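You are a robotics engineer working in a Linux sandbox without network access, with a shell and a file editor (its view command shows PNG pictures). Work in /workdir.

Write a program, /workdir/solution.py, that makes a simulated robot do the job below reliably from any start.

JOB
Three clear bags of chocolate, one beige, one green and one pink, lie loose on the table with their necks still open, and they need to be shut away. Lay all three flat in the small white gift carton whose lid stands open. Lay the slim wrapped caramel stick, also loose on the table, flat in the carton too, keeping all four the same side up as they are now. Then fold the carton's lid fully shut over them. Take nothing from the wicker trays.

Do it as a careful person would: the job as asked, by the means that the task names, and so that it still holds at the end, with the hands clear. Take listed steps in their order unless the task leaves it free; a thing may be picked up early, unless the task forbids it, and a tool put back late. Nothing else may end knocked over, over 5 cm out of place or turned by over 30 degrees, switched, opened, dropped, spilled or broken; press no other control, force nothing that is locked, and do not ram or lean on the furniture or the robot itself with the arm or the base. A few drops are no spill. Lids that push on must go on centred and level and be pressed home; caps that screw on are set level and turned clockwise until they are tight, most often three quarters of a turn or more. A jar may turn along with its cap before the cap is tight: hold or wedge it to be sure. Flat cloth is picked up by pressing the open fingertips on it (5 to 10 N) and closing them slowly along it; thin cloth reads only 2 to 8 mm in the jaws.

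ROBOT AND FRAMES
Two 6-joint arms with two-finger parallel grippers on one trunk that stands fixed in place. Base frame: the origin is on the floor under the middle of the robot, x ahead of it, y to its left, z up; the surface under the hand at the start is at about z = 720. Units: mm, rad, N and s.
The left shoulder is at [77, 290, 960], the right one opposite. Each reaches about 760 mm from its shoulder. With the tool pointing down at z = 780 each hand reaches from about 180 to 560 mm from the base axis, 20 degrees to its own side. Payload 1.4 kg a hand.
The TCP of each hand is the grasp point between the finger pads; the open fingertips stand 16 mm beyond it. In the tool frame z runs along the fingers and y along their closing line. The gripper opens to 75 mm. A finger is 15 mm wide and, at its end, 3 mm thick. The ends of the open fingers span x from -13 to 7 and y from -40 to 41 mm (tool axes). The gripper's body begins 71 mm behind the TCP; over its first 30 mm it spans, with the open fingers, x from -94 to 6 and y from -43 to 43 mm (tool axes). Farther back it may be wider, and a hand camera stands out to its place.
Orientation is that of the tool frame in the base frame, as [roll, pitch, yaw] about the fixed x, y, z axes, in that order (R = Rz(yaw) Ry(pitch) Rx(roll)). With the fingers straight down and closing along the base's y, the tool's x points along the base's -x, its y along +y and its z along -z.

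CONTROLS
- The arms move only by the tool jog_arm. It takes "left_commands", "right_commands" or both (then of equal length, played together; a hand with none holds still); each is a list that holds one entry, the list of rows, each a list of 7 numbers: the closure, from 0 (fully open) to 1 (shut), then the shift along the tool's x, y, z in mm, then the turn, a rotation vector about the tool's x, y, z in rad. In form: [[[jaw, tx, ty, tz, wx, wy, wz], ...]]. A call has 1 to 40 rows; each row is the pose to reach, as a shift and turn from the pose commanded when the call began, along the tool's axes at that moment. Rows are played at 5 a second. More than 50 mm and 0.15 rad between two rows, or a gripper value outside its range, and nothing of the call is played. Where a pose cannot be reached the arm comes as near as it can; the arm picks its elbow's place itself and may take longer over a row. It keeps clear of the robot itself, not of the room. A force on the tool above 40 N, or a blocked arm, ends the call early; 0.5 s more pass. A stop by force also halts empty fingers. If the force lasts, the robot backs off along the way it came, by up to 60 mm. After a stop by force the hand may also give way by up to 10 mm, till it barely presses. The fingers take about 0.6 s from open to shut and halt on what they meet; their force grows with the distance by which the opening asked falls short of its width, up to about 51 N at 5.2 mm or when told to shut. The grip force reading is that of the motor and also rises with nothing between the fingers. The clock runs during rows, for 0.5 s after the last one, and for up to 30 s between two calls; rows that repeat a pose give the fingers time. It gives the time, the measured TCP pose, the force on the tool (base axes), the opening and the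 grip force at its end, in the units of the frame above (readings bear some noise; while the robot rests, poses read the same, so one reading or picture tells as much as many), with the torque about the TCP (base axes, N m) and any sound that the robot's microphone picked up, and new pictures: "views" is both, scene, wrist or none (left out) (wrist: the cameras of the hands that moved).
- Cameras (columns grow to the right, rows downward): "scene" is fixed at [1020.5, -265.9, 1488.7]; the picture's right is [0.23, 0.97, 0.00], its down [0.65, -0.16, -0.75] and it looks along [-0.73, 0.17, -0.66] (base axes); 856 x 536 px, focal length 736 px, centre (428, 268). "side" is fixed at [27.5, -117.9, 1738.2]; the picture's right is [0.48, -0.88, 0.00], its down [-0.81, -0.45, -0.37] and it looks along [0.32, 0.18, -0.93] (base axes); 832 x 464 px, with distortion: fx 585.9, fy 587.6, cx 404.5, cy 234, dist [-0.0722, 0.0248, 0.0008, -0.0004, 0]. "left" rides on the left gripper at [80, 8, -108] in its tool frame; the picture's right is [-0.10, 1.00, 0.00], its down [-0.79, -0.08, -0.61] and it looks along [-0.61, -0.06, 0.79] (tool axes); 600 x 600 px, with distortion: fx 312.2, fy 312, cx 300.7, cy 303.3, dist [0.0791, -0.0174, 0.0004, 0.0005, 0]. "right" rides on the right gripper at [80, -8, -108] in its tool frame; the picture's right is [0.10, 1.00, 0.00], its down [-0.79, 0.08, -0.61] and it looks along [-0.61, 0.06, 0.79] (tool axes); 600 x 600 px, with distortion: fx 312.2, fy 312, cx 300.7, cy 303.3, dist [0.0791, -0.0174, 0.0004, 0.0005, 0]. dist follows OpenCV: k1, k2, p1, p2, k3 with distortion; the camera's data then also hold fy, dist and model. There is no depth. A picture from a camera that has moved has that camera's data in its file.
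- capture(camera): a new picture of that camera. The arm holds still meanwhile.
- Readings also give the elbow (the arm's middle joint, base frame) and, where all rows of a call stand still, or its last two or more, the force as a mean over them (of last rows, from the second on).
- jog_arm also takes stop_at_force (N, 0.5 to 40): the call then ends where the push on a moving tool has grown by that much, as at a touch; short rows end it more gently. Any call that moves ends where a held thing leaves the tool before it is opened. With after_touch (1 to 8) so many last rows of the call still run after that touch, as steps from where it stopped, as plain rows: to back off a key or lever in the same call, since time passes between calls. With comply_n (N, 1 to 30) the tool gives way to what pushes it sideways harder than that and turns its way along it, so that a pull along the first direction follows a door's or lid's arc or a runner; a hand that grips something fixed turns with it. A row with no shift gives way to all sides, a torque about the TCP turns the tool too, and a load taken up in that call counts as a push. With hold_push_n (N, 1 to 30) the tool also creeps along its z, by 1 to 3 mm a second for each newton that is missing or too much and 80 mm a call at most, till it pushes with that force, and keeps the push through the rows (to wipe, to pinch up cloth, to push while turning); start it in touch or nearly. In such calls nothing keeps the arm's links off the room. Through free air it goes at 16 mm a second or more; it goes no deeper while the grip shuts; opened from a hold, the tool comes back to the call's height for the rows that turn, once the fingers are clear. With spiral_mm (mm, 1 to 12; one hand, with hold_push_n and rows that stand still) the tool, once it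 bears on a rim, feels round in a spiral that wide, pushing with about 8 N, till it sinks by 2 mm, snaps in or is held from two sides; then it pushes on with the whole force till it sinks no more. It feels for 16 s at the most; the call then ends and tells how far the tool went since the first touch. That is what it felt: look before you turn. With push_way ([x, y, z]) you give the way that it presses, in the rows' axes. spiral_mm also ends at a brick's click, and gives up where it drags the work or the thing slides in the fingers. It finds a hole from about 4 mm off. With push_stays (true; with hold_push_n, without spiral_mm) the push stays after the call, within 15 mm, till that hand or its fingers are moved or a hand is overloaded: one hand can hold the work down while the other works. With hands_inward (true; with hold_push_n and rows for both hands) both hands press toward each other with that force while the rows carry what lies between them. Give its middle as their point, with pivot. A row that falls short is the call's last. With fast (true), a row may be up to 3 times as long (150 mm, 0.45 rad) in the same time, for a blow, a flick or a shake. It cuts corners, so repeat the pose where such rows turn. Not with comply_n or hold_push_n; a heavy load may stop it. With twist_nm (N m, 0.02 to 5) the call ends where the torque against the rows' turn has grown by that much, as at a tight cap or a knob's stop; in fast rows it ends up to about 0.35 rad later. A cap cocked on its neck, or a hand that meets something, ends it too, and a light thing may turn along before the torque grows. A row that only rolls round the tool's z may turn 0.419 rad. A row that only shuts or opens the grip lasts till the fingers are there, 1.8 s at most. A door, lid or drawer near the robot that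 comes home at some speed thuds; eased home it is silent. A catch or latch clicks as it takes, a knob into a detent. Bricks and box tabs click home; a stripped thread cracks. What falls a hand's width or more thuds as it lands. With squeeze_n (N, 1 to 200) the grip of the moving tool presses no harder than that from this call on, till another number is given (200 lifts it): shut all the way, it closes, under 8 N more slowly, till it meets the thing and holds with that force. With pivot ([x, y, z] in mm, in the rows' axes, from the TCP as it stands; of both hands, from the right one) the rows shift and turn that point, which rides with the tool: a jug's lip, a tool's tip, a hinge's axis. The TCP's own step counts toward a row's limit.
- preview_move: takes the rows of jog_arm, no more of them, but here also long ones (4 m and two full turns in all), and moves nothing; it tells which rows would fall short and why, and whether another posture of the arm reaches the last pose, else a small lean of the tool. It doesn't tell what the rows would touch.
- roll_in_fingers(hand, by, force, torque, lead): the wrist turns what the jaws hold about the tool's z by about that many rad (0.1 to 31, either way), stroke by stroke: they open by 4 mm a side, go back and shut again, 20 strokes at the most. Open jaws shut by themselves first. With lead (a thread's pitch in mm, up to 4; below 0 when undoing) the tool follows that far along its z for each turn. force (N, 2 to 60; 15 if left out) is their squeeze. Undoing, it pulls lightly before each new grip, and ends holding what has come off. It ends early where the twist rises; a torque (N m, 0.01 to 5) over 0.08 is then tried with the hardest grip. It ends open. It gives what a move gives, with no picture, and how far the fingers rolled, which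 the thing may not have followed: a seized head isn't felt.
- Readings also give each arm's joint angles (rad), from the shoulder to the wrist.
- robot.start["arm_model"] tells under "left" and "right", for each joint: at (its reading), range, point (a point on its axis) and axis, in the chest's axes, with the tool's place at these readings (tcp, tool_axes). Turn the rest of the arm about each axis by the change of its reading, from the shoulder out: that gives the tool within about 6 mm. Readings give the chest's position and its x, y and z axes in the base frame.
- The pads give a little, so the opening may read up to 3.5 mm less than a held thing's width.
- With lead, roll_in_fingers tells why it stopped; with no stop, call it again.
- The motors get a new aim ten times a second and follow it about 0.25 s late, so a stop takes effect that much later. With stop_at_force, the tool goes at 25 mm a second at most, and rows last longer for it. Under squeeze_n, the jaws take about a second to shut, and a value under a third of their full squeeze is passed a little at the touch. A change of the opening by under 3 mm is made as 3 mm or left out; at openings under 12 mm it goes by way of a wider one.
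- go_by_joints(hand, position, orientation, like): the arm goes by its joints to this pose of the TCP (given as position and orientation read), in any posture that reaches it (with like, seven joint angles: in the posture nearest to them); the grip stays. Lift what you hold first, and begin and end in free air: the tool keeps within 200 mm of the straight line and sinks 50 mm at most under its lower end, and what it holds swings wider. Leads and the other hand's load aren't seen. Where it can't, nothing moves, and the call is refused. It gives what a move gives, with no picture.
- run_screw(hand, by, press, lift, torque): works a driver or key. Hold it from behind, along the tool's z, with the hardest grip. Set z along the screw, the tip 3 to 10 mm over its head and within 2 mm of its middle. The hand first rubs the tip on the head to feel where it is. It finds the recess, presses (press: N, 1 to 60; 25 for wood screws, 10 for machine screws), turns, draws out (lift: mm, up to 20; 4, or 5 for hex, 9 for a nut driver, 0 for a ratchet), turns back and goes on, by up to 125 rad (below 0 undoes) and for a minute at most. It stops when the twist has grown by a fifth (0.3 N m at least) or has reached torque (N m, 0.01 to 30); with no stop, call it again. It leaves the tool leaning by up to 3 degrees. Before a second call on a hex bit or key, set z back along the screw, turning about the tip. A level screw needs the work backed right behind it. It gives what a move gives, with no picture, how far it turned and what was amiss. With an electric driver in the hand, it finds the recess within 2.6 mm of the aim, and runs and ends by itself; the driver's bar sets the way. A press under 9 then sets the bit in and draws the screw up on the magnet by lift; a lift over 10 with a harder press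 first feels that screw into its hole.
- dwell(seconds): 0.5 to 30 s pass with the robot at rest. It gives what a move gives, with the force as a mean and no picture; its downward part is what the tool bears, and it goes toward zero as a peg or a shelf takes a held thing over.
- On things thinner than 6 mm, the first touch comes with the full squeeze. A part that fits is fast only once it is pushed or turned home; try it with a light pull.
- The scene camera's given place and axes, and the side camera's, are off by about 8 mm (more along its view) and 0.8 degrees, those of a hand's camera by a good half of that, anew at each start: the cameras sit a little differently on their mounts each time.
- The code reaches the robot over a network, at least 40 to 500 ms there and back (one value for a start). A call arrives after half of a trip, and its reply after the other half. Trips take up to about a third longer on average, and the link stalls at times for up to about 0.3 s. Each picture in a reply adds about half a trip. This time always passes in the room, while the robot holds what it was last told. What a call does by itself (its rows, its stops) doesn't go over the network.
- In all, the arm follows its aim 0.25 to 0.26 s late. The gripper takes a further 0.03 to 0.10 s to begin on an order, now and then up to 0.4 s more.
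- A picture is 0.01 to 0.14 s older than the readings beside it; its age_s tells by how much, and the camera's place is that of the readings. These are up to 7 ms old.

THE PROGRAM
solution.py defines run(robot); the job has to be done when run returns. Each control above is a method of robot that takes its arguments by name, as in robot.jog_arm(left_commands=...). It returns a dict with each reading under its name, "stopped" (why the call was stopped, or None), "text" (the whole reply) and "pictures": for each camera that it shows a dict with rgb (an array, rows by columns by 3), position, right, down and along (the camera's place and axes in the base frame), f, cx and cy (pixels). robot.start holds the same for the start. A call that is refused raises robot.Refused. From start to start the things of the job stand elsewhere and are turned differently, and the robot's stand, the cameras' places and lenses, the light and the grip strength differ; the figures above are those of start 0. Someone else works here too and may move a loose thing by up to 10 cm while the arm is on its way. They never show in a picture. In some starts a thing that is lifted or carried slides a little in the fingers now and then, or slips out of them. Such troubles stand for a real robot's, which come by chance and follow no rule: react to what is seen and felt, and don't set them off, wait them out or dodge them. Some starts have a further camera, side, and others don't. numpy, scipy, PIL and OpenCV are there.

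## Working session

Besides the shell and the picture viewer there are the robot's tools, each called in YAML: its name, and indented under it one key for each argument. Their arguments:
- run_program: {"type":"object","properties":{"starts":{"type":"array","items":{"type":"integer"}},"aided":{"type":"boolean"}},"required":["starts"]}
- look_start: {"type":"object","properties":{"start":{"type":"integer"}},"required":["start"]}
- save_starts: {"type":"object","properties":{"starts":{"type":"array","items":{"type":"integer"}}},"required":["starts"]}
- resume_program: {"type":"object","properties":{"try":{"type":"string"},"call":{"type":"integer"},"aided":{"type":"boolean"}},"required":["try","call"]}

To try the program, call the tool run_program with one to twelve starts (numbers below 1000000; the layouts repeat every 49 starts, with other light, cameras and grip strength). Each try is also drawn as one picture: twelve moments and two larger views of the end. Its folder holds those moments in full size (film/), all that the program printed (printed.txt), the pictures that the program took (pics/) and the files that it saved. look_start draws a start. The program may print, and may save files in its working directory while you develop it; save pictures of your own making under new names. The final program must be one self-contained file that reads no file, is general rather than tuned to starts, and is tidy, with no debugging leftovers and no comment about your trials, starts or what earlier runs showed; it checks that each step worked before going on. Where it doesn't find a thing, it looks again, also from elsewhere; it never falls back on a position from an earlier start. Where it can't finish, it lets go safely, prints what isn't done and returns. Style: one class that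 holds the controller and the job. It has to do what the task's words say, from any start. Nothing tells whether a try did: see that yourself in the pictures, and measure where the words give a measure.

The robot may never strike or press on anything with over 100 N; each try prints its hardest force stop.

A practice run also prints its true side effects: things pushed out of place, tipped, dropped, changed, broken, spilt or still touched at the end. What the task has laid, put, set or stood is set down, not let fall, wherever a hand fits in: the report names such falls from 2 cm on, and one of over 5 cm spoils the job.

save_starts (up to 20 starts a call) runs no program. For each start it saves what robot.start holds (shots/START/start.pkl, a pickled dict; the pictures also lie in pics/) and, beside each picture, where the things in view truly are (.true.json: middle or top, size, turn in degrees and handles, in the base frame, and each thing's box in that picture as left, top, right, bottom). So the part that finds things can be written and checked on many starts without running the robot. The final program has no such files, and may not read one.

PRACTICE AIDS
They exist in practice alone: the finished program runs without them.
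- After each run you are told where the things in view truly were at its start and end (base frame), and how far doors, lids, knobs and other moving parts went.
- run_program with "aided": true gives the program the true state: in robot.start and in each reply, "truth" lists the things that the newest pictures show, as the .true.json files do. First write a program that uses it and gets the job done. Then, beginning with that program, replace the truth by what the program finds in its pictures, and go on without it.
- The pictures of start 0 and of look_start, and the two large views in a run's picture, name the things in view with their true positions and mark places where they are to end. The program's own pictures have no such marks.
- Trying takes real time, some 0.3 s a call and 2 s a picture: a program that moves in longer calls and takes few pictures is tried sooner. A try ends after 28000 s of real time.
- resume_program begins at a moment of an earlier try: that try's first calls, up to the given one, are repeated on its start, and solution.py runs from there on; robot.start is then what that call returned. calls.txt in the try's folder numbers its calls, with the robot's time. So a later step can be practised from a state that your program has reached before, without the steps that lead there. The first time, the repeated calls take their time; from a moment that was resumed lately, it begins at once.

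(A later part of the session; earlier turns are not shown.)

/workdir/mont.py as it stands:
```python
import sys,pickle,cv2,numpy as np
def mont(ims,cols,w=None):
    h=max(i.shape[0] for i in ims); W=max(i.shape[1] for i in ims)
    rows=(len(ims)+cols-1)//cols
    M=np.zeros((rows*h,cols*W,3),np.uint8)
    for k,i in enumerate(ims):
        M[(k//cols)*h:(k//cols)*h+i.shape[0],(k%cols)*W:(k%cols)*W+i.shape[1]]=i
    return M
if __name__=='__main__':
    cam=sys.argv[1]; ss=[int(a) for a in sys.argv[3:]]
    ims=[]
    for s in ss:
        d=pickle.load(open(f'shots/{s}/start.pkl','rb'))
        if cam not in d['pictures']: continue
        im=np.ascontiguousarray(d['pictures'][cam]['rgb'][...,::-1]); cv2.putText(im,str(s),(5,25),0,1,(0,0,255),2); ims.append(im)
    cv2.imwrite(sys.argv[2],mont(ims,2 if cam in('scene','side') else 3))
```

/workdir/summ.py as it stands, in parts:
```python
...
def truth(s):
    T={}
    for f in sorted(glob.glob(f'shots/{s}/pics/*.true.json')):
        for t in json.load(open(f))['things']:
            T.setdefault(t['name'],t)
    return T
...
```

View /workdir/v/a.png

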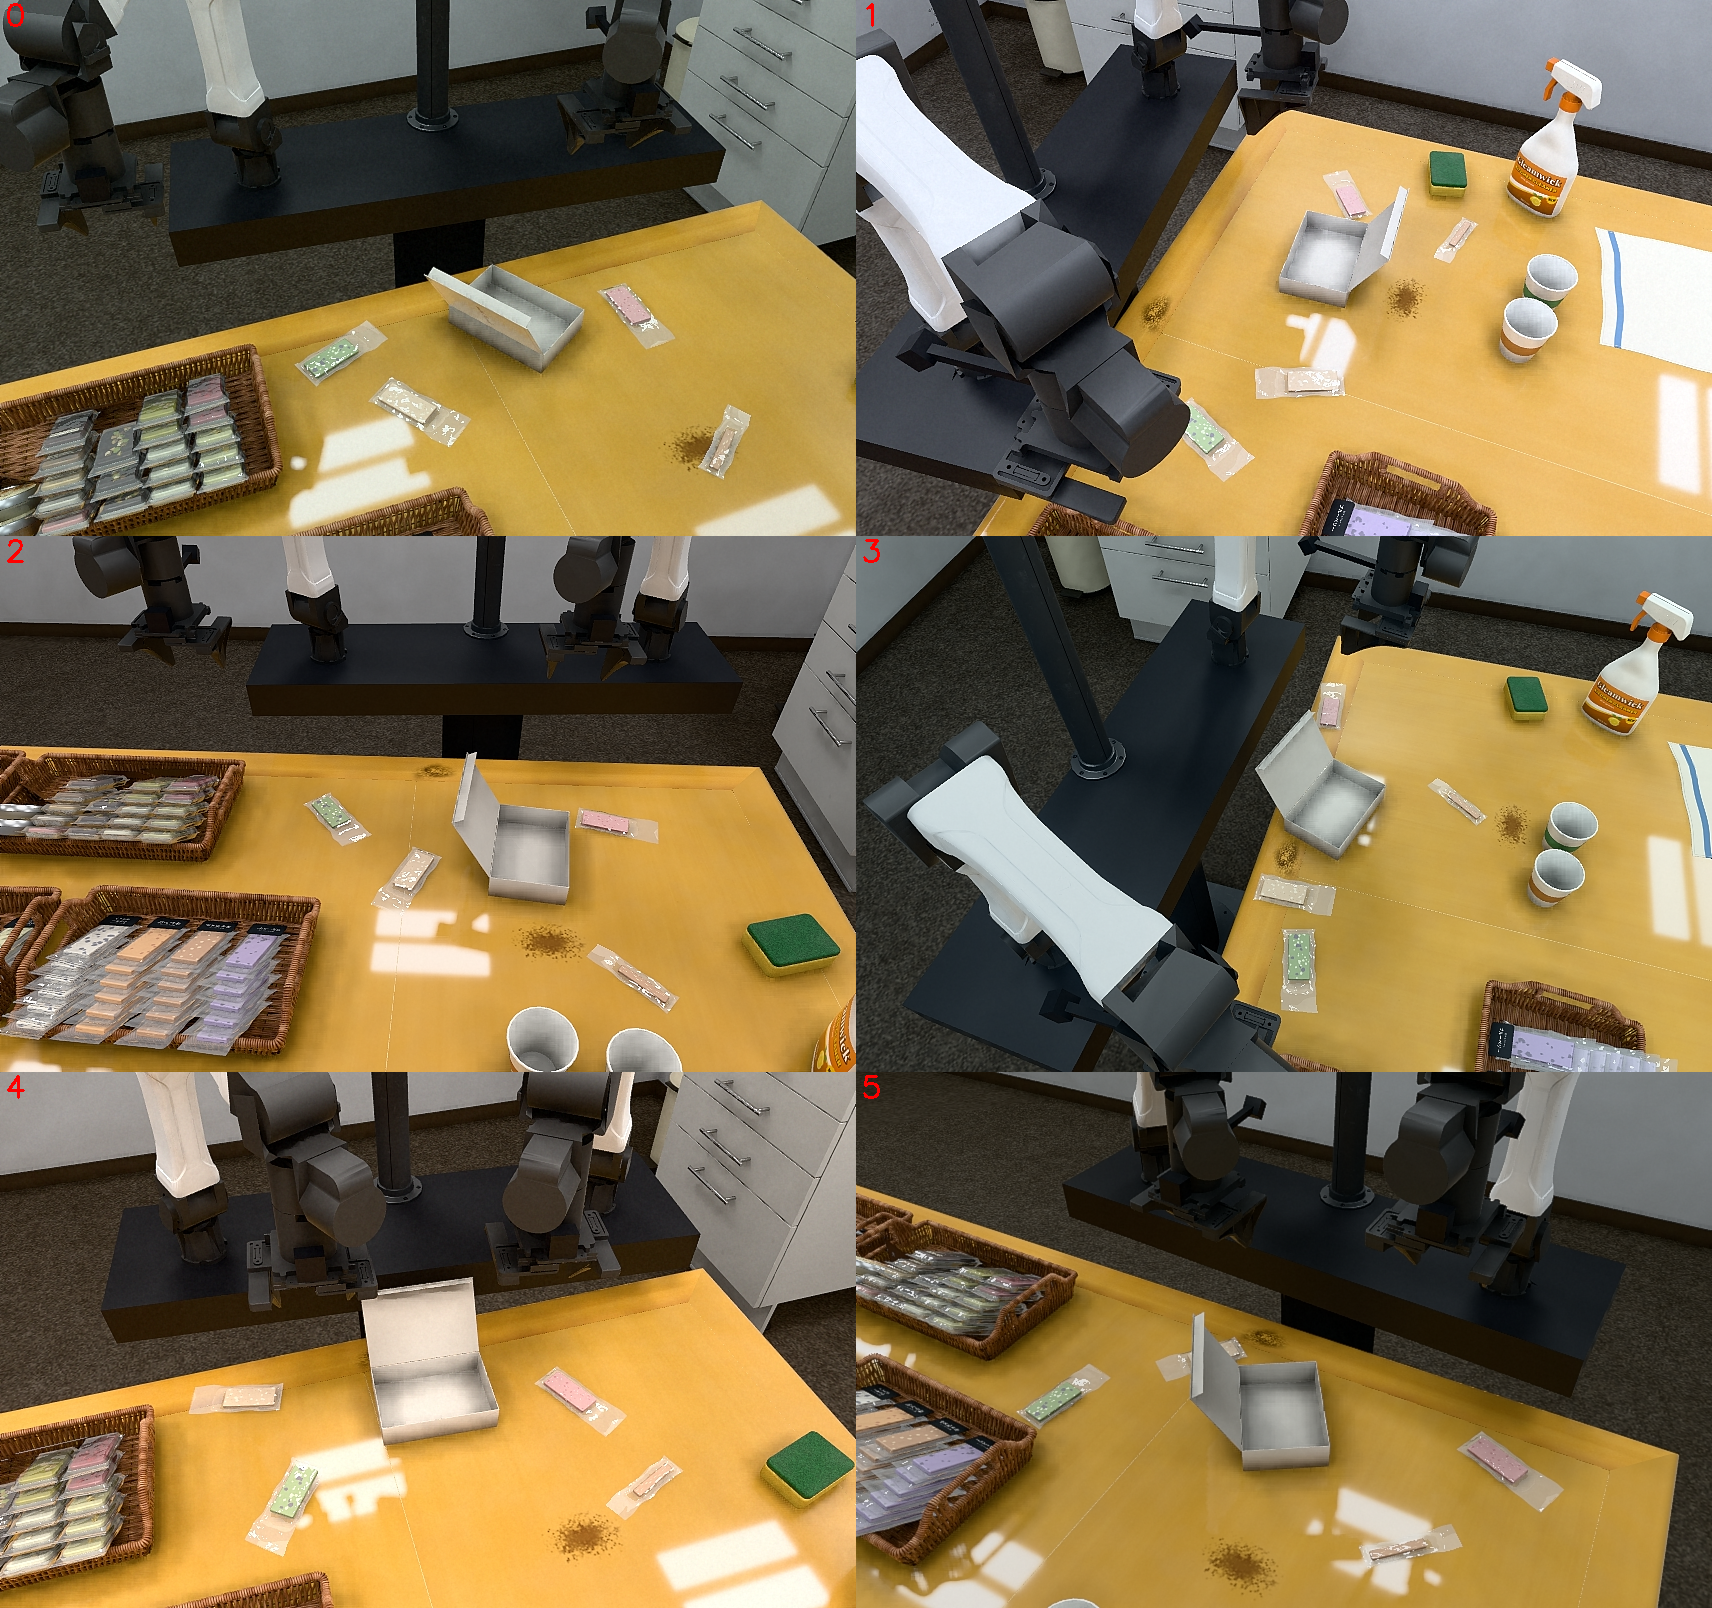

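```bash
cd /workdir; python3 mont.py left v/a.png 1 2 3 4 5 6; python3 - <<'E'
import pickle,cv2,numpy as np
from mont import mont
def crop(s,cam,x,y,w,h,k):
    d=pickle.load(open(f'shots/{s}/start.pkl','rb'))
    im=d['pictures'][cam]['rgb'][y:y+h,x:x+w,::-1]
    return cv2.resize(im,None,fx=k,fy=k,interpolation=cv2.INTER_CUBIC)
cv2.imwrite('v/c.png',mont([crop(0,'scene',410,240,200,150,4),crop(1,'scene',400,170,200,150,4),crop(2,'scene',420,210,200,170,4),crop(4,'scene',340,200,200,180,4)],2))
E
```

```text
(no output)
```

View /workdir/v/a.png

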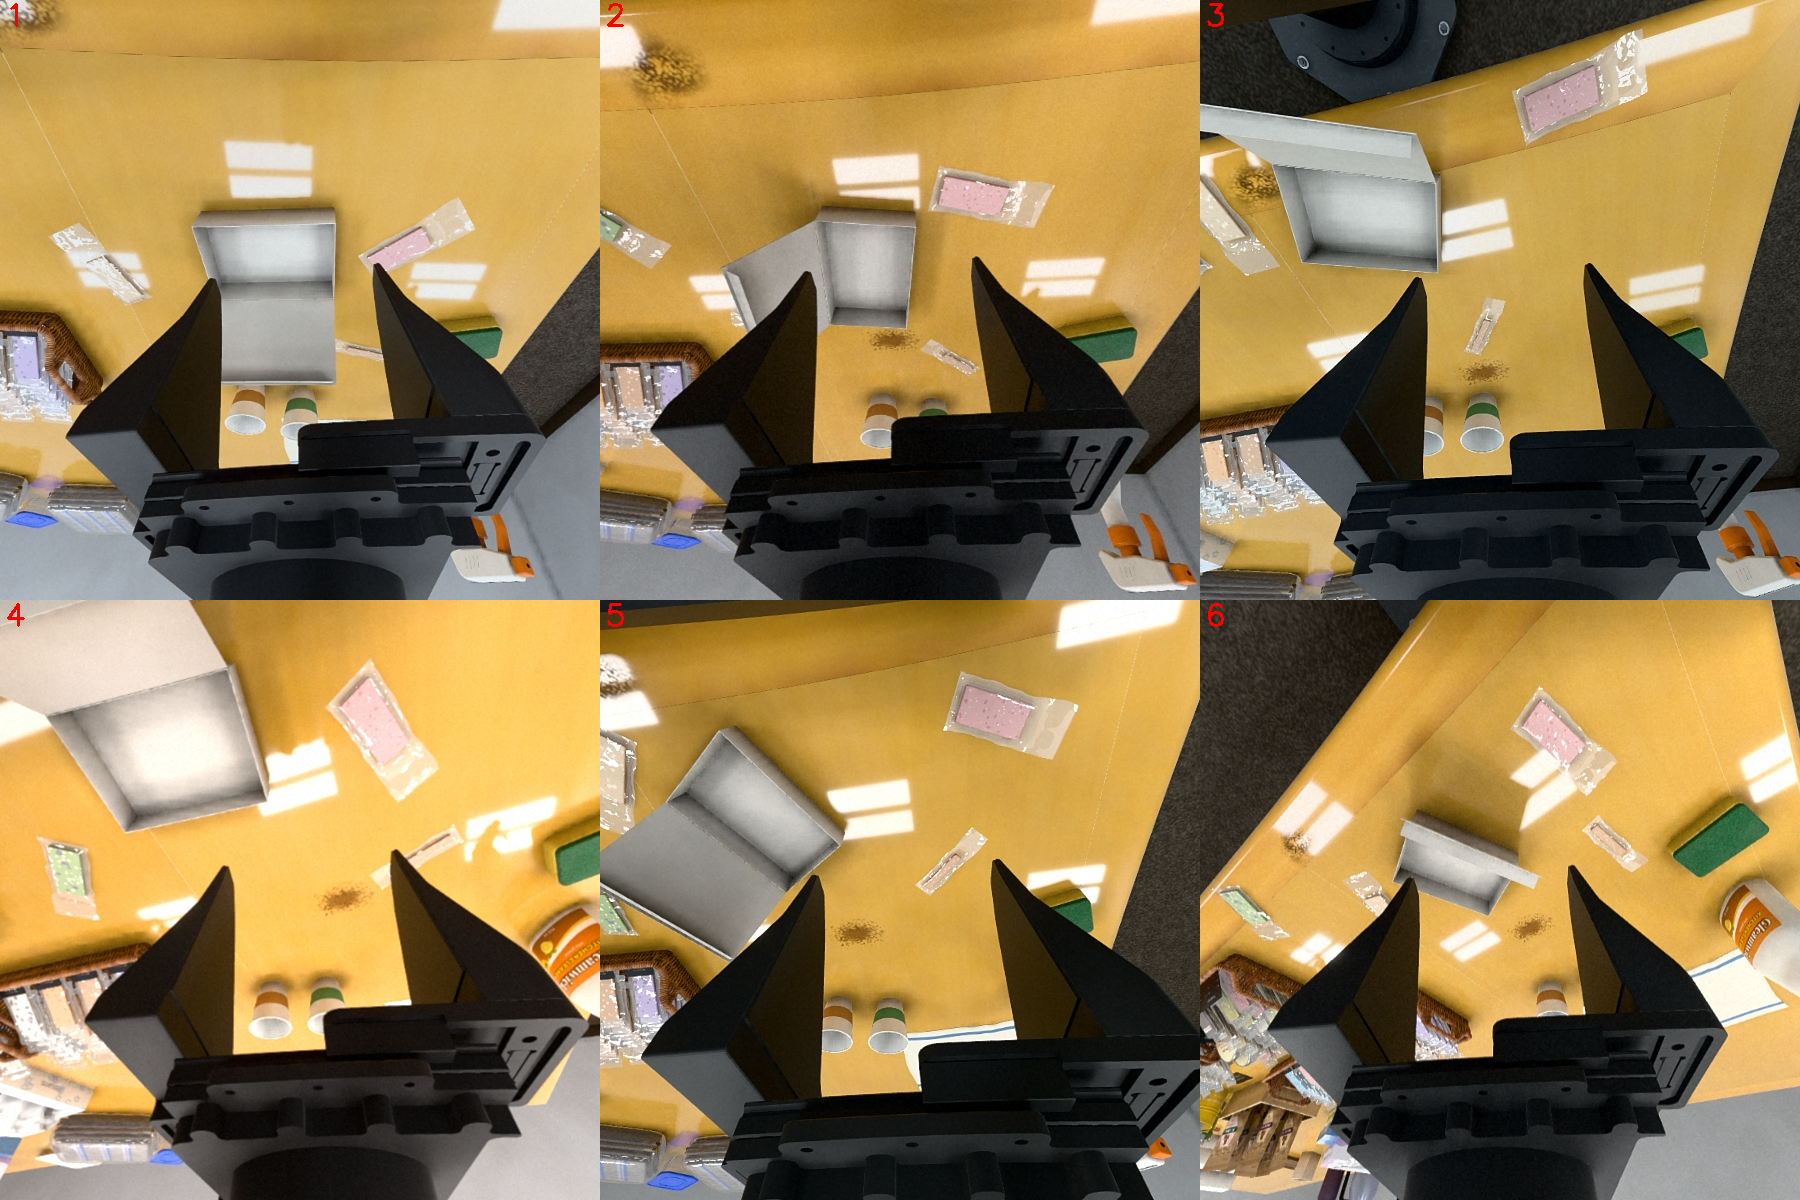

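View /workdir/v/c.png

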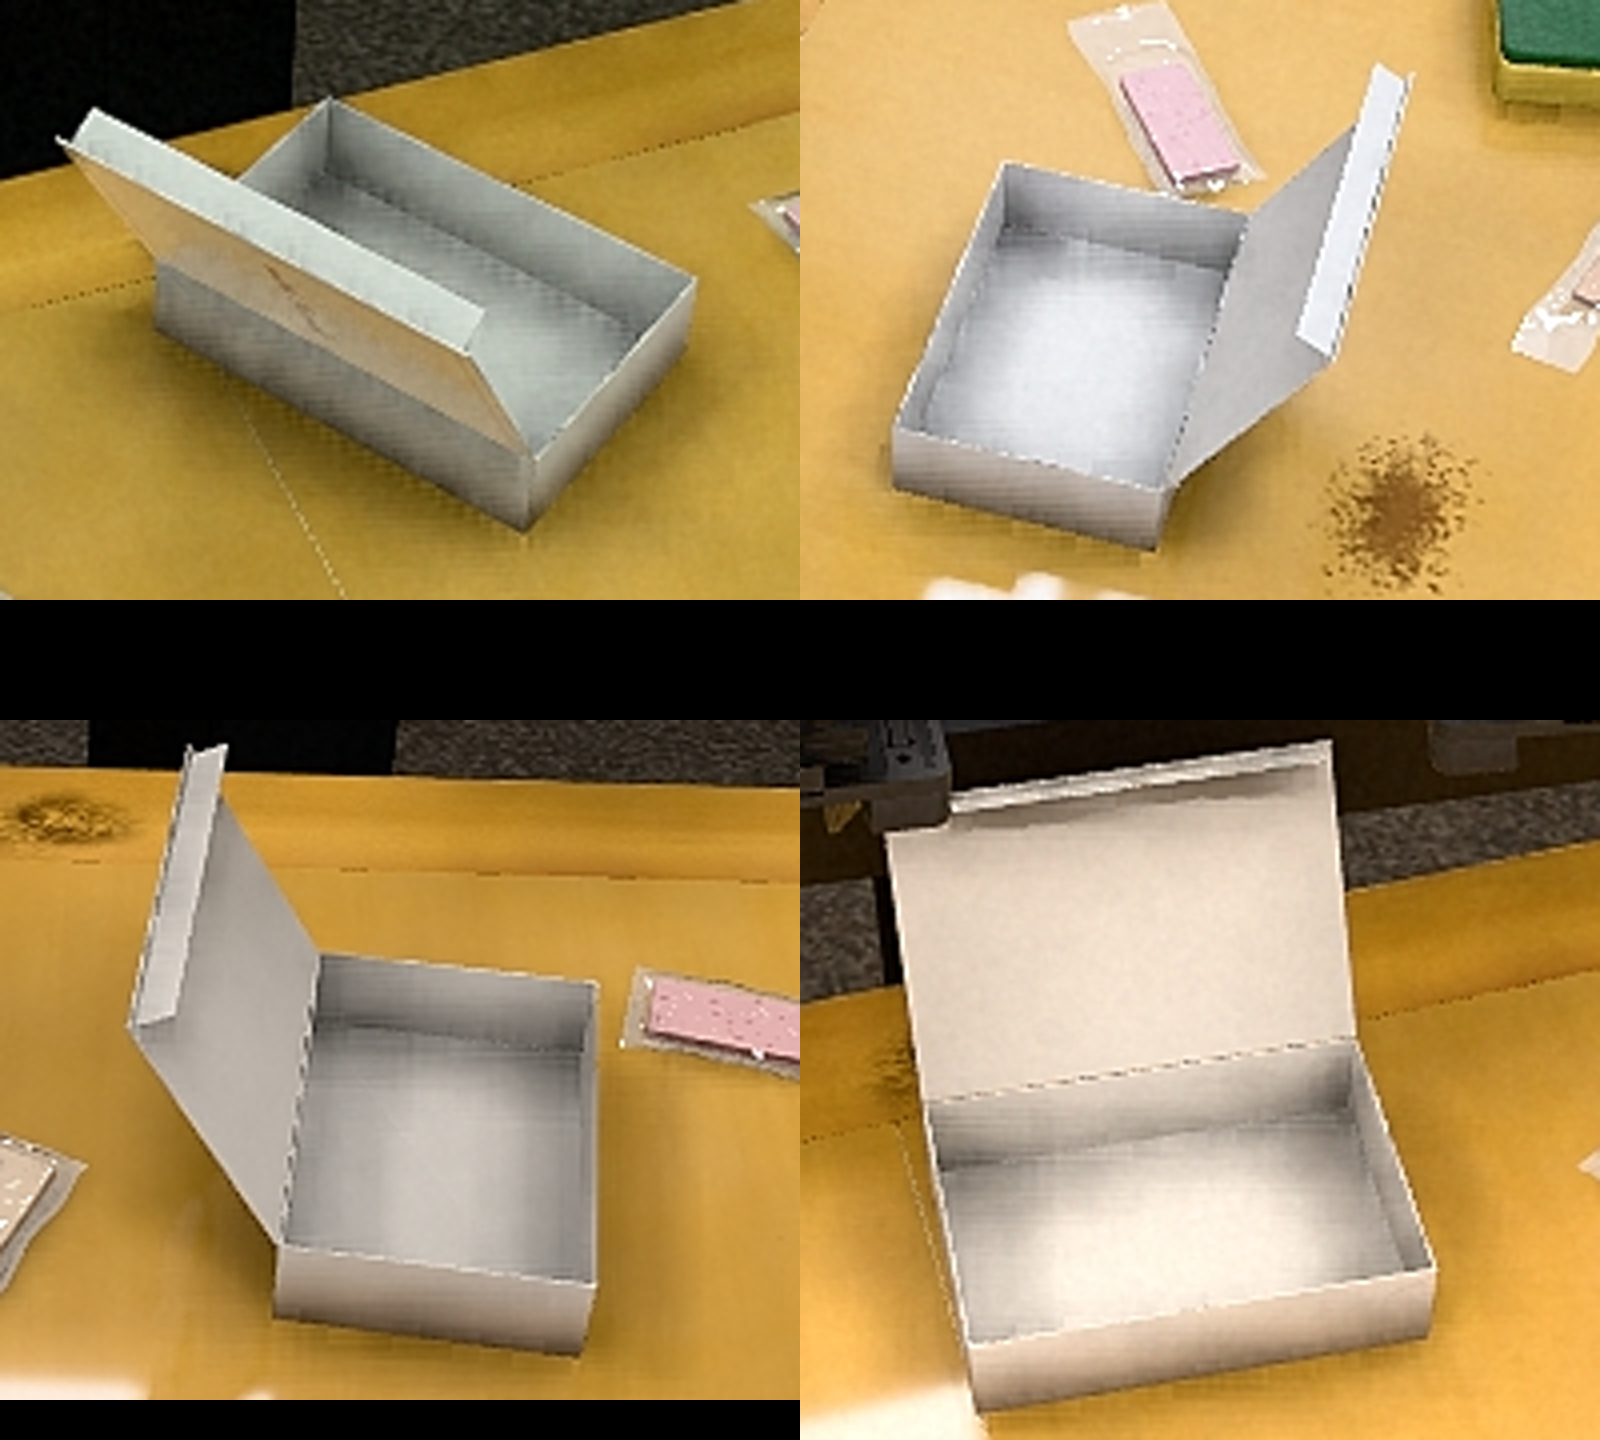

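```bash
cd /workdir; cat > kin.py <<'E'
import numpy as np, pickle
from scipy.spatial.transform import Rotation as Rot
def rv(v): return Rot.from_rotvec(v).as_matrix()
class Arm:
    def __init__(s,m,chest=(0,0,960),axes=np.eye(3)):
        s.idx=[i for i in range(7) if np.linalg.norm(m['axis'][i])>.5]
        s.at=np.array(m['at'])[s.idx]; s.rng=np.array(m['range'])[s.idx]
        s.pt=np.array(m['point'])[s.idx]+chest; a=np.array(m['axis'])[s.idx]; s.ax=a/np.linalg.norm(a,axis=1)[:,None]
        s.tcp=np.array(m['tcp'])+chest; u,_,v=np.linalg.svd(np.array(m['tool_axes']).T); s.R=u@v
    def fk(s,q,full=False):
        R=np.eye(3);t=np.zeros(3);P=[];A=[]
        for i in range(6):
            P.append(R@s.pt[i]+t);A.append(R@s.ax[i])
            r=rv(s.ax[i]*(q[i]-s.at[i]))
            t=t+R@(s.pt[i]-r@s.pt[i]);R=R@r
        p=R@s.tcp+t
        return (p,R@s.R,np.array(P),np.array(A)) if full else (p,R@s.R)
    def ik(s,p,R,q=None):
        q=s.at.copy() if q is None else np.array(q)
        for _ in range(100):
            p0,R0,P,A=s.fk(q,True)
            e=np.r_[p-p0,200*Rot.from_matrix(R@R0.T).as_rotvec()]
            if np.linalg.norm(e)<.05:break
            J=np.vstack([np.cross(A,p0-P).T,200*A.T])
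            d=np.linalg.solve(J.T@J+25*np.eye(6),J.T@e); d*=min(1,.3/abs(d).max())
            q=np.clip(q+d,s.rng[:,0],s.rng[:,1])
        return q,np.linalg.norm(e)
DOWN=np.diag([-1.,1,-1])
if __name__=='__main__':
    d=pickle.load(open('shots/0/start.pkl','rb'))
    np.set_printoptions(precision=2,suppress=True,linewidth=160)
    for h in ['left','right']:
        a=Arm(d['arm_model'][h])
        print(h,a.fk(np.array([0,0,1.57,0,np.pi/2,0]),True))
    a=Arm(d['arm_model']['left'])
    for z in [736,800,880,950,1000]:
      for tilt in [0,10,20,30]:
        o=[]
        for roll in [0,60,90,115]:
            ok=[]
            for r in range(100,800,10):
                R=rv([0,-np.radians(tilt),0])@rv([0,0,np.radians(roll)])@DOWN
                q,e=a.ik(np.array([60+r,300,z]),R,[0,1,1.3,1,1.57,0])
                if e<1: ok.append(r)
            o.append((min(ok),max(ok)) if ok else None)
        print(z,tilt,o)
E
python3 kin.py
```

```text
left (array([ 565.37,  300.07, 1240.29]), array([[ 0., -0.,  1.],
       [ 0.,  1.,  0.],
       [-1.,  0.,  0.]]), array([[  60.  ,  300.  ,  919.1 ],
       [  80.03,  299.96,  960.  ],
       [  80.01,  299.99, 1224.02],
       [ 325.03,  299.99, 1284.15],
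       [ 398.97,  299.96, 1323.64],
       [ 434.33,  300.02, 1284.18]]), array([[ 0.,  0., -1.],
       [-0.,  1.,  0.],
       [-0.,  1.,  0.],
       [-0.,  1., -0.],
       [-0., -0.,  1.],
       [-1., -0., -0.]]))
right (array([ 565.26, -299.91, 1240.4 ]), array([[ 0., -0.,  1.],
       [-0.,  1.,  0.],
       [-1., -0.,  0.]]), array([[  60.  , -300.  ,  919.1 ],
       [  80.01, -299.96,  960.  ],
       [  79.96, -299.93, 1223.99],
       [ 324.92, -300.01, 1284.22],
       [ 398.85, -299.94, 1323.8 ],
       [ 434.23, -299.96, 1284.32]]), array([[ 0.,  0.,  1.],
       [-0.,  1.,  0.],
       [-0.,  1., -0.],
       [-0.,  1., -0.],
       [ 0.,  0., -1.],
       [ 1.,  0.,  0.]]))
736 0 [(100, 490), (100, 510), (100, 530), (120, 550)]
736 10 [(110, 530), (120, 550), (140, 570), (160, 590)]
736 20 [(150, 570), (160, 590), (180, 610), (200, 630)]
736 30 [(190, 610), (200, 630), (220, 650), (230, 670)]
800 0 [(100, 480), (100, 500), (100, 520), (100, 540)]
800 10 [(100, 520), (100, 550), (100, 570), (110, 590)]
800 20 [(100, 570), (110, 590), (150, 610), (170, 630)]
800 30 [(150, 610), (180, 630), (200, 650), (230, 670)]
880 0 [(100, 460), (100, 480), (100, 500), (100, 520)]
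880 10 [(100, 500), (100, 530), (100, 550), (100, 570)]
880 20 [(100, 550), (100, 570), (100, 590), (100, 610)]
880 30 [(100, 590), (100, 610), (100, 630), (100, 650)]
950 0 [(100, 410), (100, 430), (100, 450), (100, 470)]
950 10 [(100, 470), (100, 490), (100, 520), (100, 540)]
950 20 [(100, 520), (100, 540), (100, 570), (100, 590)]
950 30 [(100, 570), (100, 590), (100, 610), (110, 630)]
1000 0 [(100, 350), (110, 370), (130, 390), (150, 410)]
1000 10 [(100, 430), (100, 450), (100, 480), (120, 500)]
1000 20 [(100, 490), (100, 510), (100, 540), (110, 560)]
1000 30 [(100, 540), (100, 560), (110, 590), (120, 610)]
```

```bash
cd /workdir; cat > explib.py <<'E'
import numpy as np, pickle
from scipy.spatial.transform import Rotation as Rot
np.set_printoptions(precision=2,suppress=True,linewidth=160)
def rv(v): return Rot.from_rotvec(v).as_matrix()
def logm(R): return Rot.from_matrix(R).as_rotvec()
DOWN=np.diag([-1.,1,-1])
def Rz(deg): return rv([0,0,np.radians(deg)])
def Ry(deg): return rv([0,np.radians(deg),0])
def Rx(deg): return rv([np.radians(deg),0,0])
def tool(yaw,tilt=0): return Rz(yaw)@Ry(-tilt)@DOWN
class X:
    def __init__(s,robot):
        s.r=robot; s.last=robot.start; s.cmd={h:s.pose(h) for h in('left','right')}; s.jaw={h:1-s.last[h+'_width']/75 for h in s.cmd}
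        s.log=[]; s.truth={}; s.upd(robot.start)
    def upd(s,r):
        s.last=r if 'left_position' in r else s.last
        t=r.get('truth')
        if t:
            for a in (t['things'] if isinstance(t,dict) else t): s.truth[a['name']]=a
        if r.get('pictures'): s.log.append({k:v for k,v in r.items()})
    def pose(s,h):
        return np.array(s.last[h+'_position']),Rot.from_euler('xyz',s.last[h+'_orientation']).as_matrix()
    def jog(s,h,way,jaw=None,step=40,astep=.12,hold=0,quiet=False,**kw):
        if jaw is not None: s.jaw[h]=jaw
        p0,R0=s.cmd[h]; seq=[]; pa,Ra=p0,R0
        for p,R in way:
            p=np.array(p,float); w=logm(Ra.T@R); n=int(max(1,np.ceil(max(np.linalg.norm(p-pa)/step,np.linalg.norm(w)/astep))))
            seq+=[(pa+(p-pa)*i/n,Ra@rv(w*i/n)) for i in range(1,n+1)]; pa,Ra=p,R
        seq+=[seq[-1]]*hold
        while seq:
            part,seq=seq[:40],seq[40:]; p0,R0=s.cmd[h]
            rows=[[float(np.clip(s.jaw[h],0,1)),*map(float,R0.T@(p-p0)),*map(float,logm(R0.T@R))] for p,R in part]
            k=dict(kw)
            if seq: k.pop('views',None)
            r=s.r.jog_arm(**{h+'_commands':[rows]},**k); s.upd(r); s.cmd[h]=part[-1]
            if r['stopped']:
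                print('  STOPPED',r['stopped']); s.cmd[h]=s.pose(h); break
        p,R=s.pose(h)
        if not quiet: print(f"t={r['clock']} {h} at",p,'err',p-pa,np.degrees(logm(R@Ra.T)),'F',r[h+'_force'],'w',r[h+'_width'],r[h+'_grasp_force'])
        extra=[l for l in r['text'].split('\n') if not l.startswith(('left_','right_','clock','chest'))]
        if extra and not quiet: print('   ',extra)
        return r
    def goto(s,h,p,R,n=1,views=None,**kw):
        p=np.array(p,float)
        r=s.jog(h,[(p,R)],**kw,**({'views':views} if views and n==0 else {}))
        for i in range(n):
            pm,Rm=s.pose(h); pc,Rc=s.cmd[h]
            r=s.jog(h,[(pc+p-pm,R@Rm.T@Rc)],**({'views':views} if views and i==n-1 else {}))
            pm,Rm=s.pose(h); print('    resid',pm-p,np.degrees(logm(Rm@R.T)))
        return r
    def save(s,name='log.pkl'):
        pickle.dump(s.log,open(name,'wb'))
E
cat > exp1.py <<'E'
def run(robot):
    x=X(robot); h='left'
    print(type(robot.start['truth']), list(x.truth))
    b=x.truth['filled strawberry bag']; c=np.array(b['centre']); yaw=b['yaw']+90
    R=tool(yaw)
    for z in [900,830,780]:
        x.goto(h,[c[0]-15,c[1],z],R,n=2,views='wrist')
    p,_=x.cmd[h]
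    x.jog(h,[(p-[0,0,70],R)],step=5,stop_at_force=6,views='both')
    r=robot.dwell(seconds=1); print(r['text'])
    x.jog(h,[x.cmd[h]],jaw=1,squeeze_n=15,hold=6,views='both')
    p,R=x.cmd[h]
    x.jog(h,[(p+[0,0,60],R)],step=15,views='both')
    print(x.truth['filled strawberry bag'])
    x.save()
E
cat explib.py exp1.py > solution.py
```

```text
(no output)
```

run_program:
  starts: [0]
  aided: true

```text
start 0: the program ran to its end; ended at 19 s after 13 calls; force stops 0; side effects: open bag is still touched; picture: runs/003_start0/film.png
truly, at the start (base frame, mm): filled almond bag middle [447.0, -143.0, 724.0], turned -49.0 degrees; gift carton top [327.0, 29.0, 722.0], turned -52.0 degrees; filled matcha bag middle [320.0, -224.0, 724.0], turned 28.0 degrees; filled strawberry bag middle [353.0, 208.0, 724.0], turned -82.0 degrees; spare caramel slim stick middle [586.0, 219.0, 723.0], turned 42.0 degrees; gift carton lid middle [379.0, -38.0, 810.0], turned to 120.1 degrees (shut 0.0, open 150.0); cake menu card middle [352.0, -454.0, 757.0], turned -85.0 degrees; pistachio cake middle [394.0, -461.0, 761.0], turned -85.0 degrees; berry cake middle [382.0, -406.0, 760.0], turned -84.0 degrees; tart menu card middle [362.0, -552.0, 749.0], turned -85.0 degrees; pistachio cake middle [424.0, -458.0, 761.0], turned -85.0 degrees; berry cake middle [411.0, -403.0, 759.0], turned -85.0 degrees; milk tart middle [403.0, -567.0, 760.0], turned -85.0 degrees; dark cake middle [438.0, -510.0, 757.0], turned -84.0 degrees; white cake middle [454.0, -450.0, 762.0], turned -85.0 degrees; lemon cake middle [447.0, -396.0, 762.0], turned -84.0 degrees
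truly, at the end (base frame, mm): filled almond bag middle [447.0, -143.0, 724.0], turned -49.0 degrees; gift carton top [327.0, 29.0, 722.0], turned -52.0 degrees; filled matcha bag middle [320.0, -224.0, 724.0], turned 28.0 degrees; filled strawberry bag middle [349.0, 209.0, 779.0], turned -82.0 degrees; spare caramel slim stick middle [586.0, 219.0, 723.0], turned 42.0 degrees; gift carton lid middle [379.0, -38.0, 810.0], turned to 120.1 degrees (shut 0.0, open 150.0); gift carton middle [327.0, 29.0, 739.0], turned -52.0 degrees; cake menu card middle [352.0, -454.0, 757.0], turned -85.0 degrees; pistachio cake middle [394.0, -461.0, 761.0], turned -85.0 degrees; berry cake middle [382.0, -406.0, 760.0], turned -84.0 degrees; tart menu card middle [362.0, -552.0, 749.0], turned -85.0 degrees; pistachio cake middle [424.0, -458.0, 761.0], turned -85.0 degrees; berry cake middle [411.0, -403.0, 759.0], turned -85.0 degrees; milk tart middle [403.0, -567.0, 760.0], turned -85.0 degrees; dark cake middle [438.0, -510.0, 757.0], turned -84.0 degrees; white cake middle [454.0, -450.0, 762.0], turned -85.0 degrees
truly, parts that move: gift carton lid turns from 0 (shut) to 150 (open) degrees: 120.1 at the start, 120.1 to 120.1 on the way, 120.1 at the end
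low a turn about the tool's z of: [2.618, -1.571]"]
    resid [-0.5  0.1 -1.3] [0.   0.23 0.11]
t=7.0 left at [339.3 206.3 783.6] err [ 1.3 -1.7  3.6] [-0.15 -0.43 -0.12] F [-0.6, 0.4, 2.1] w 75.0 0.0
    ["left joints allow a turn about the tool's z of: [2.618, -1.571]"]
t=7.9 left at [336.8 208.2 778.5] err [ 0.1 -1.5  2.1] [-0.16 -0.2  -0.12] F [-1.8, 1.0, 1.0] w 75.0 0.0
    ["left joints allow a turn about the tool's z of: [2.618, -1.571]"]
    resid [-1.2  0.2 -1.5] [-0.01  0.23 -0.  ]
t=8.7 left at [337.2 208.1 778.6] err [-0.7 -1.4  0.7] [-0.15 -0.08 -0.12] F [0.1, -0.8, 0.8] w 75.0 0.0
    ["left joints allow a turn about the tool's z of: [2.618, -1.571]"]
    resid [-0.8  0.1 -1.4] [ 0.01  0.12 -0.  ]
  STOPPED stopped in row 11 (left hand): the force on the tool changed by as much as was asked; the commanded pose now lies on the row's line, as far along as the tool got
t=11.7 left at [340.5 207.5 736.4] err [ 2.6 -2.  28.5] [-0.16 -0.31 -0.  ] F [-0.1, -0.9, -0.4] w 75.0 0.1
    ["left joints allow a turn about the tool's z of: [2.618, -1.571]", "stopped in row 11 (left hand): the force on the tool changed by as much as was asked; the commanded pose now lies on the row's line, as far along as the tool got"]
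clock: 13.5
left_position: [340.5, 207.5, 736.4]
left_orientation: [-3.138, 0.005, -3.002]
left_force: [0.0, 0.0, 0.4]
left_mean force: [-0.02, -0.15, 0.4]
left_moment: [0.04, 0.03, -0.01]
left_width: 75.0
left_grasp_force: 0.1
left_joint angles: [0.26, 0.63, 0.0, 2.072, 0.433, 1.571, 0.4]
left_elbow: [229.8, 255.0, 1173.1]
right_position: [268.3, -455.7, 965.3]
right_orientation: [-3.131, -0.002, 3.136]
right_force: [0.5, 0.5, 0.0]
right_mean force: [0.07, 0.21, -0.11]
right_moment: [0.0, -0.02, 0.01]
right_width: 75.0
right_grasp_force: 0.0
right_joint angles: [-0.548, 0.091, 0.0, 1.789, 1.258, 1.581, -0.543]
right_elbow: [97.9, -322.9, 1223.1]
chest position: [-0.1, -0.1, 960.1]
chest axes: [[1.0, 0.0, 0.0], [0.0, 1.0, 0.0], [0.0, 0.0, 1.0]]
t=17.4 left at [340.4 207.3 736.5] err [-0.1 -0.2  0.1] [ 0.11  0.02 -0.11] F [-0.3, 0.0, 0.2] w 42.6 9.7
    ["left joints allow a turn about the tool's z of: [2.618, -1.571]"]
t=18.9 left at [337.2 208.8 791.9] err [-3.3  1.3 -4.5] [ 0.3   0.85 -0.  ] F [0.3, 0.0, -3.5] w 42.6 10.5
    ["left joints allow a turn about the tool's z of: [2.618, -1.571]"]
{'name': 'filled strawberry bag', 'centre': [349.0, 209.0, 779.0], 'size': [50.0, 128.0, 8.0], 'yaw': -82.0, 'tilt': 1, 'foot_top_z': [774.0, 784.0]}
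```

```bash
cd /workdir; ls runs/003_start0 runs/003_start0/pics runs/003_start0/film; cat runs/003_start0/calls.txt | cut -c1-200; head -30 runs/003_start0/printed.txt | cut -c1-200; python3 - <<'E'
import cv2,glob
from mont import mont
fs=sorted(glob.glob('runs/003_start0/pics/*left.png'))
print(fs)
cv2.imwrite('v/a.png',mont([cv2.imread(f) for f in fs[-6:]],3))
E
```

```text
runs/003_start0:
calls.txt
film
film.png
log.pkl
pics
printed.txt
solution.py

runs/003_start0/film:
00_0s.png
01_0s.png
02_5s.png
03_5s.png
04_12s.png
05_12s.png
06_17s.png
07_17s.png
08_19s.png
09_19s.png
10_19s.png
11_19s.png

runs/003_start0/pics:
000_left.json
000_left.png
000_right.json
000_right.png
000_scene.json
000_scene.png
000_side.json
000_side.png
003_left.json
003_left.png
007_left.json
007_left.png
010_left.json
010_left.png
011_left.json
011_left.png
011_scene.json
011_scene.png
013_left.json
013_left.png
013_scene.json
013_scene.png
014_left.json
014_left.png
014_scene.json
014_scene.png
1 1.4 s jog_arm
2 2.3 s jog_arm
3 3.1 s jog_arm
4 4.2 s jog_arm
5 5.1 s jog_arm
6 5.9 s jog_arm
7 7.0 s jog_arm
8 7.9 s jog_arm
9 8.7 s jog_arm
10 11.7 s jog_arm
11 13.5 s dwell
12 17.4 s jog_arm
13 18.9 s jog_arm
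<class 'list'> ['filled almond bag', 'gift carton', 'filled matcha bag', 'filled strawberry bag', 'spare caramel slim stick', 'gift carton lid', 'cake menu card', 'pistachio cake', 'berry cake', 'tart
t=1.4 left at [337.7 206.  904.5] err [-0.3 -2.   4.5] [-0.47 -0.59 -0.  ] F [1.2, -0.9, 2.9] w 75.0 0.1
    ["left joints allow a turn about the tool's z of: [2.618, -1.571]"]
t=2.3 left at [337.7 207.1 899.3] err [-0.6 -2.9  3.8] [-0.44 -0.58 -0.01] F [-3.3, -1.1, -0.9] w 75.0 0.0
    ["left joints allow a turn about the tool's z of: [2.618, -1.571]"]
    resid [-0.3 -0.9 -0.7] [ 0.03  0.   -0.  ]
t=3.1 left at [337.8 208.1 899.3] err [-0.8 -2.8  3.1] [-0.4  -0.58  0.11] F [0.3, -0.7, 1.2] w 75.0 0.0
    ["left joints allow a turn about the tool's z of: [2.618, -1.571]"]
    resid [-0.2  0.1 -0.7] [0.03 0.   0.11]
t=4.2 left at [339.1 206.5 832.9] err [ 1.1 -1.5  2.9] [-0.29 -0.68 -0.12] F [0.6, 0.3, 2.2] w 75.0 0.0
    ["left joints allow a turn about the tool's z of: [2.618, -1.571]"]
t=5.1 left at [337.  208.1 828.7] err [ 0.1 -1.4  1.6] [-0.24 -0.38 -0.01] F [-1.8, 0.8, 0.5] w 75.0 0.0
    ["left joints allow a turn about the tool's z of: [2.618, -1.571]"]
    resid [-1.   0.1 -1.3] [0.05 0.3  0.11]
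t=5.9 left at [337.5 208.1 828.7] err [-0.4 -1.3  0.3] [-0.24 -0.15  0.11] F [0.9, 0.2, 0.2] w 75.0 0.1
    ["left joints allow a turn about the tool's z of: [2.618, -1.571]"]
    resid [-0.5  0.1 -1.3] [0.   0.23 0.11]
t=7.0 left at [339.3 206.3 783.6] err [ 1.3 -1.7  3.6] [-0.15 -0.43 -0.12] F [-0.6, 0.4, 2.1] w 75.0 0.0
    ["left joints allow a turn about the tool's z of: [2.618, -1.571]"]
t=7.9 left at [336.8 208.2 778.5] err [ 0.1 -1.5  2.1] [-0.16 -0.2  -0.12] F [-1.8, 1.0, 1.0] w 75.0 0.0
    ["left joints allow a turn about the tool's z of: [2.618, -1.571]"]
    resid [-1.2  0.2 -1.5] [-0.01  0.23 -0.  ]
t=8.7 left at [337.2 208.1 778.6] err [-0.7 -1.4  0.7] [-0.15 -0.08 -0.12] F [0.1, -0.8, 0.8] w 75.0 0.0
    ["left joints allow a turn about the tool's z of: [2.618, -1.571]"]
    resid [-0.8  0.1 -1.4] [ 0.01  0.12 -0.  ]
  STOPPED stopped in row 11 (left hand): the force on the tool changed by as much as was asked; the commanded pose now lies on the row's line, as far along as the tool got
t=11.7 left at [340.5 207.5 736.4] err [ 2.6 -2.  28.5] [-0.16 -0.31 -0.  ] F [-0.1, -0.9, -0.4] w 75.0 0.1
    ["left joints allow a turn about the tool's z of: [2.618, -1.571]", "stopped in row 11 (left hand): the force on the tool changed by as much as was asked; the commanded pose now lies on the row's 
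clock: 13.5
left_position: [340.5, 207.5, 736.4]
['runs/003_start0/pics/000_left.png', 'runs/003_start0/pics/003_left.png', 'runs/003_start0/pics/007_left.png', 'runs/003_start0/pics/010_left.png', 'runs/003_start0/pics/011_left.png', 'runs/003_start0/pics/013_left.png', 'runs/003_start0/pics/014_left.png']
```

View /workdir/v/a.png

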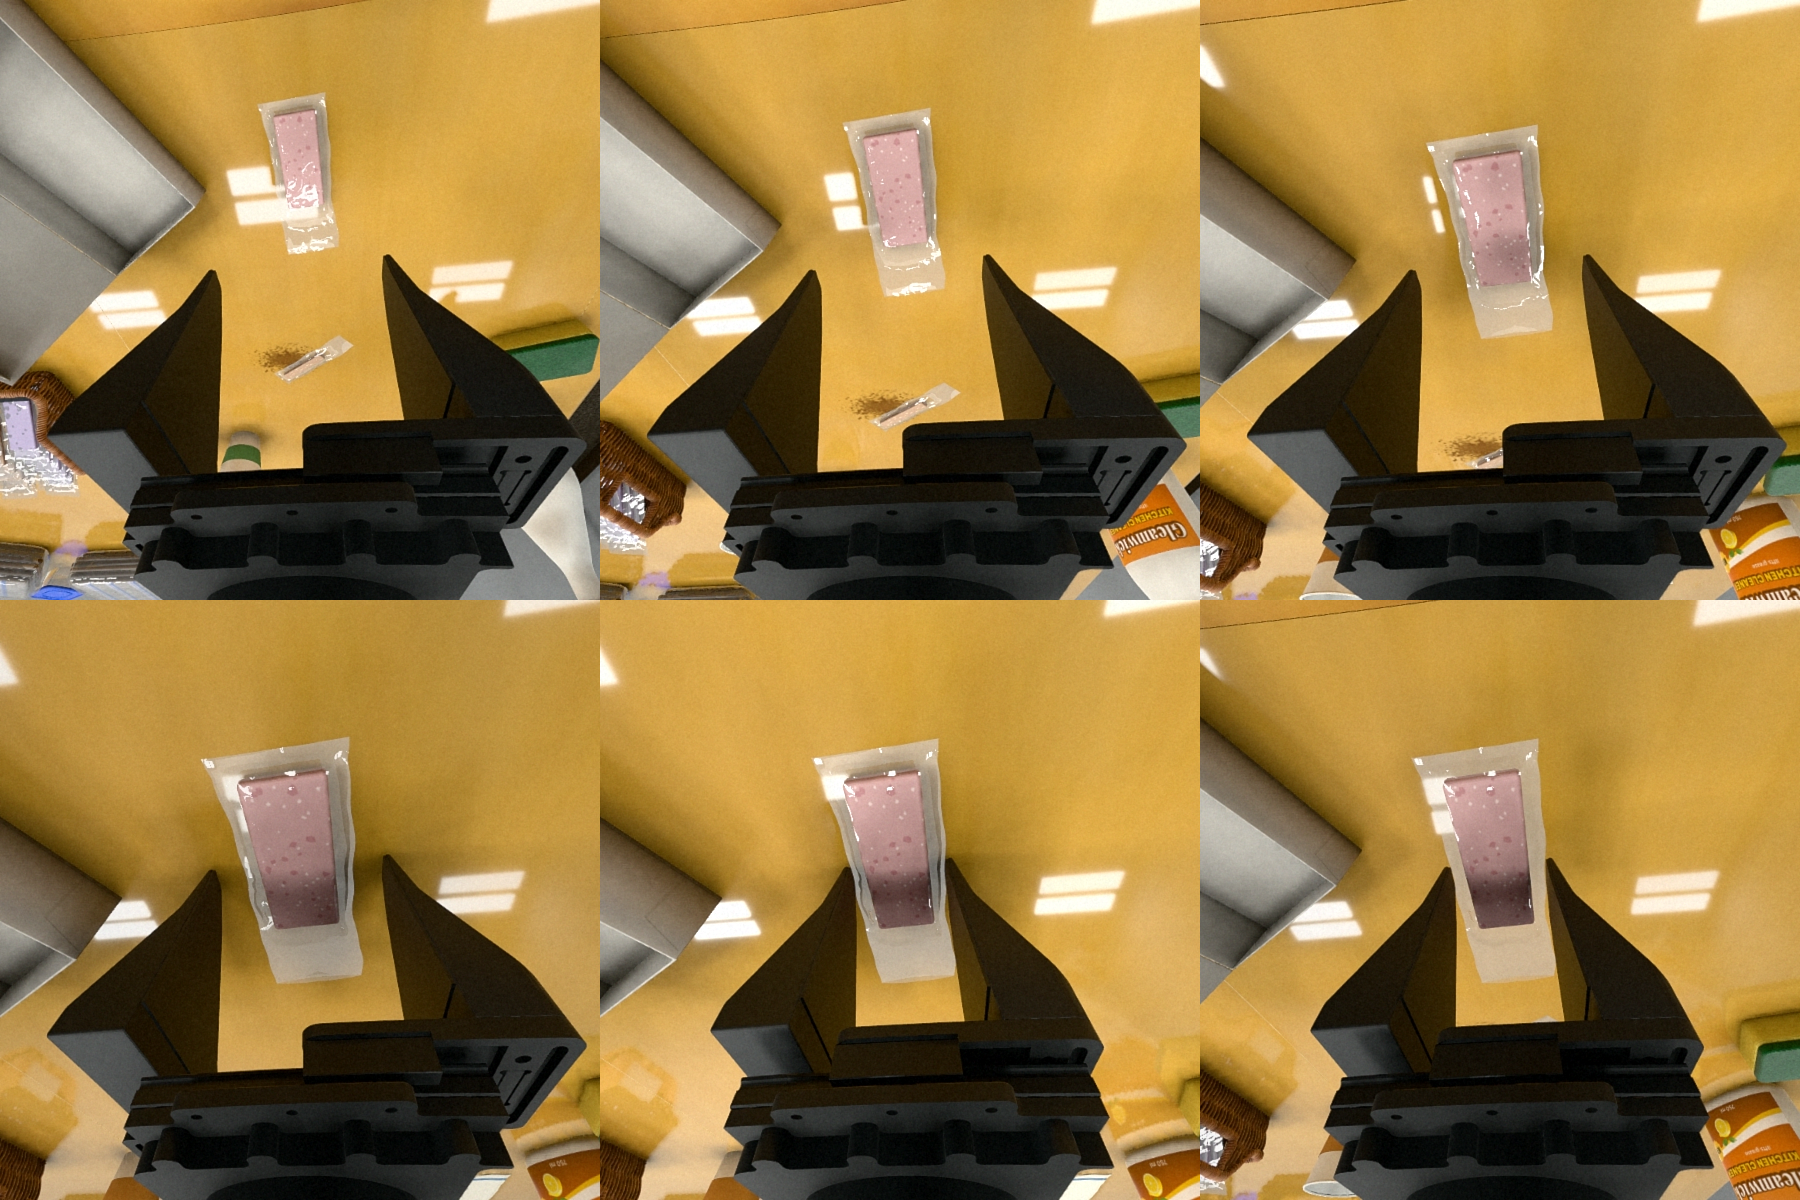

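```bash
cd /workdir; sed -n '/^class Arm/,/^DOWN/p' kin.py | grep -v '^DOWN' >> explib.py; cat > exp2.py <<'E'
CAM={'left':([80,8,-108],[-0.10,1,0],[-0.79,-0.08,-0.61],[-0.61,-0.06,0.79]),'right':([80,-8,-108],[0.10,1,0],[-0.79,0.08,-0.61],[-0.61,0.06,0.79])}
def jmove(x,a,h,q1,**kw):
    q0=np.array(x.last[h+'_joint angles'])[a.idx]
    n=int(np.ceil(abs(q1-q0).max()/.1))+1
    way=[a.fk(q0+(q1-q0)*i/n) for i in range(1,n+1)]
    way=[(np.r_[p[:2],max(p[2],905)],R) for p,R in way]
    return x.jog(h,way,step=45,astep=.14,quiet=True,**kw)
def run(robot):
    x=X(robot); rng=np.random.default_rng(1)
    A={h:Arm(robot.start['arm_model'][h]) for h in('left','right')}
    c=np.array(x.truth['gift carton']['top'])
    park={h:A[h].ik(np.array([260,s*420,1000.]),DOWN)[0] for h,s in(('left',1),('right',-1))}
    jmove(x,A['right'],'right',park['right'])
    for h in('left','right'):
        a=A[h]; s=1 if h=='left' else -1; Q=[]
        while len(Q)<16:
            p=np.array([rng.uniform(220,620),s*rng.uniform(-130,300),rng.uniform(905,960)])
            R=tool(rng.uniform(-150,150),rng.uniform(-20,50))
            cp,*ax=map(np.array,CAM[h]); v=np.array(ax)@(R.T@(c+[0,0,30]-p)-cp)
            if v[2]<0 or v[2]>380 or abs(v[0]/v[2])>.5 or not -.6<v[1]/v[2]<-.25: continue
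            q,e=a.ik(p,R,[0.4,.5,1.5,1,1.57,0])
            if e<1 and (q>a.rng[:,0]+.1).all() and (q<a.rng[:,1]-.1).all(): Q.append(q)
        Q.sort(key=lambda q:q[5])
        for q in Q:
            r=jmove(x,a,h,q,hold=2,views='wrist'); p,R=x.pose(h); print(h,q,p,p-a.fk(q)[0],r[h+'_force'])
        jmove(x,a,h,park[h],views='scene')
    x.log.insert(0,dict(robot.start)); x.save()
E
cat explib.py exp2.py > solution.py
```

```text
(no output)
```

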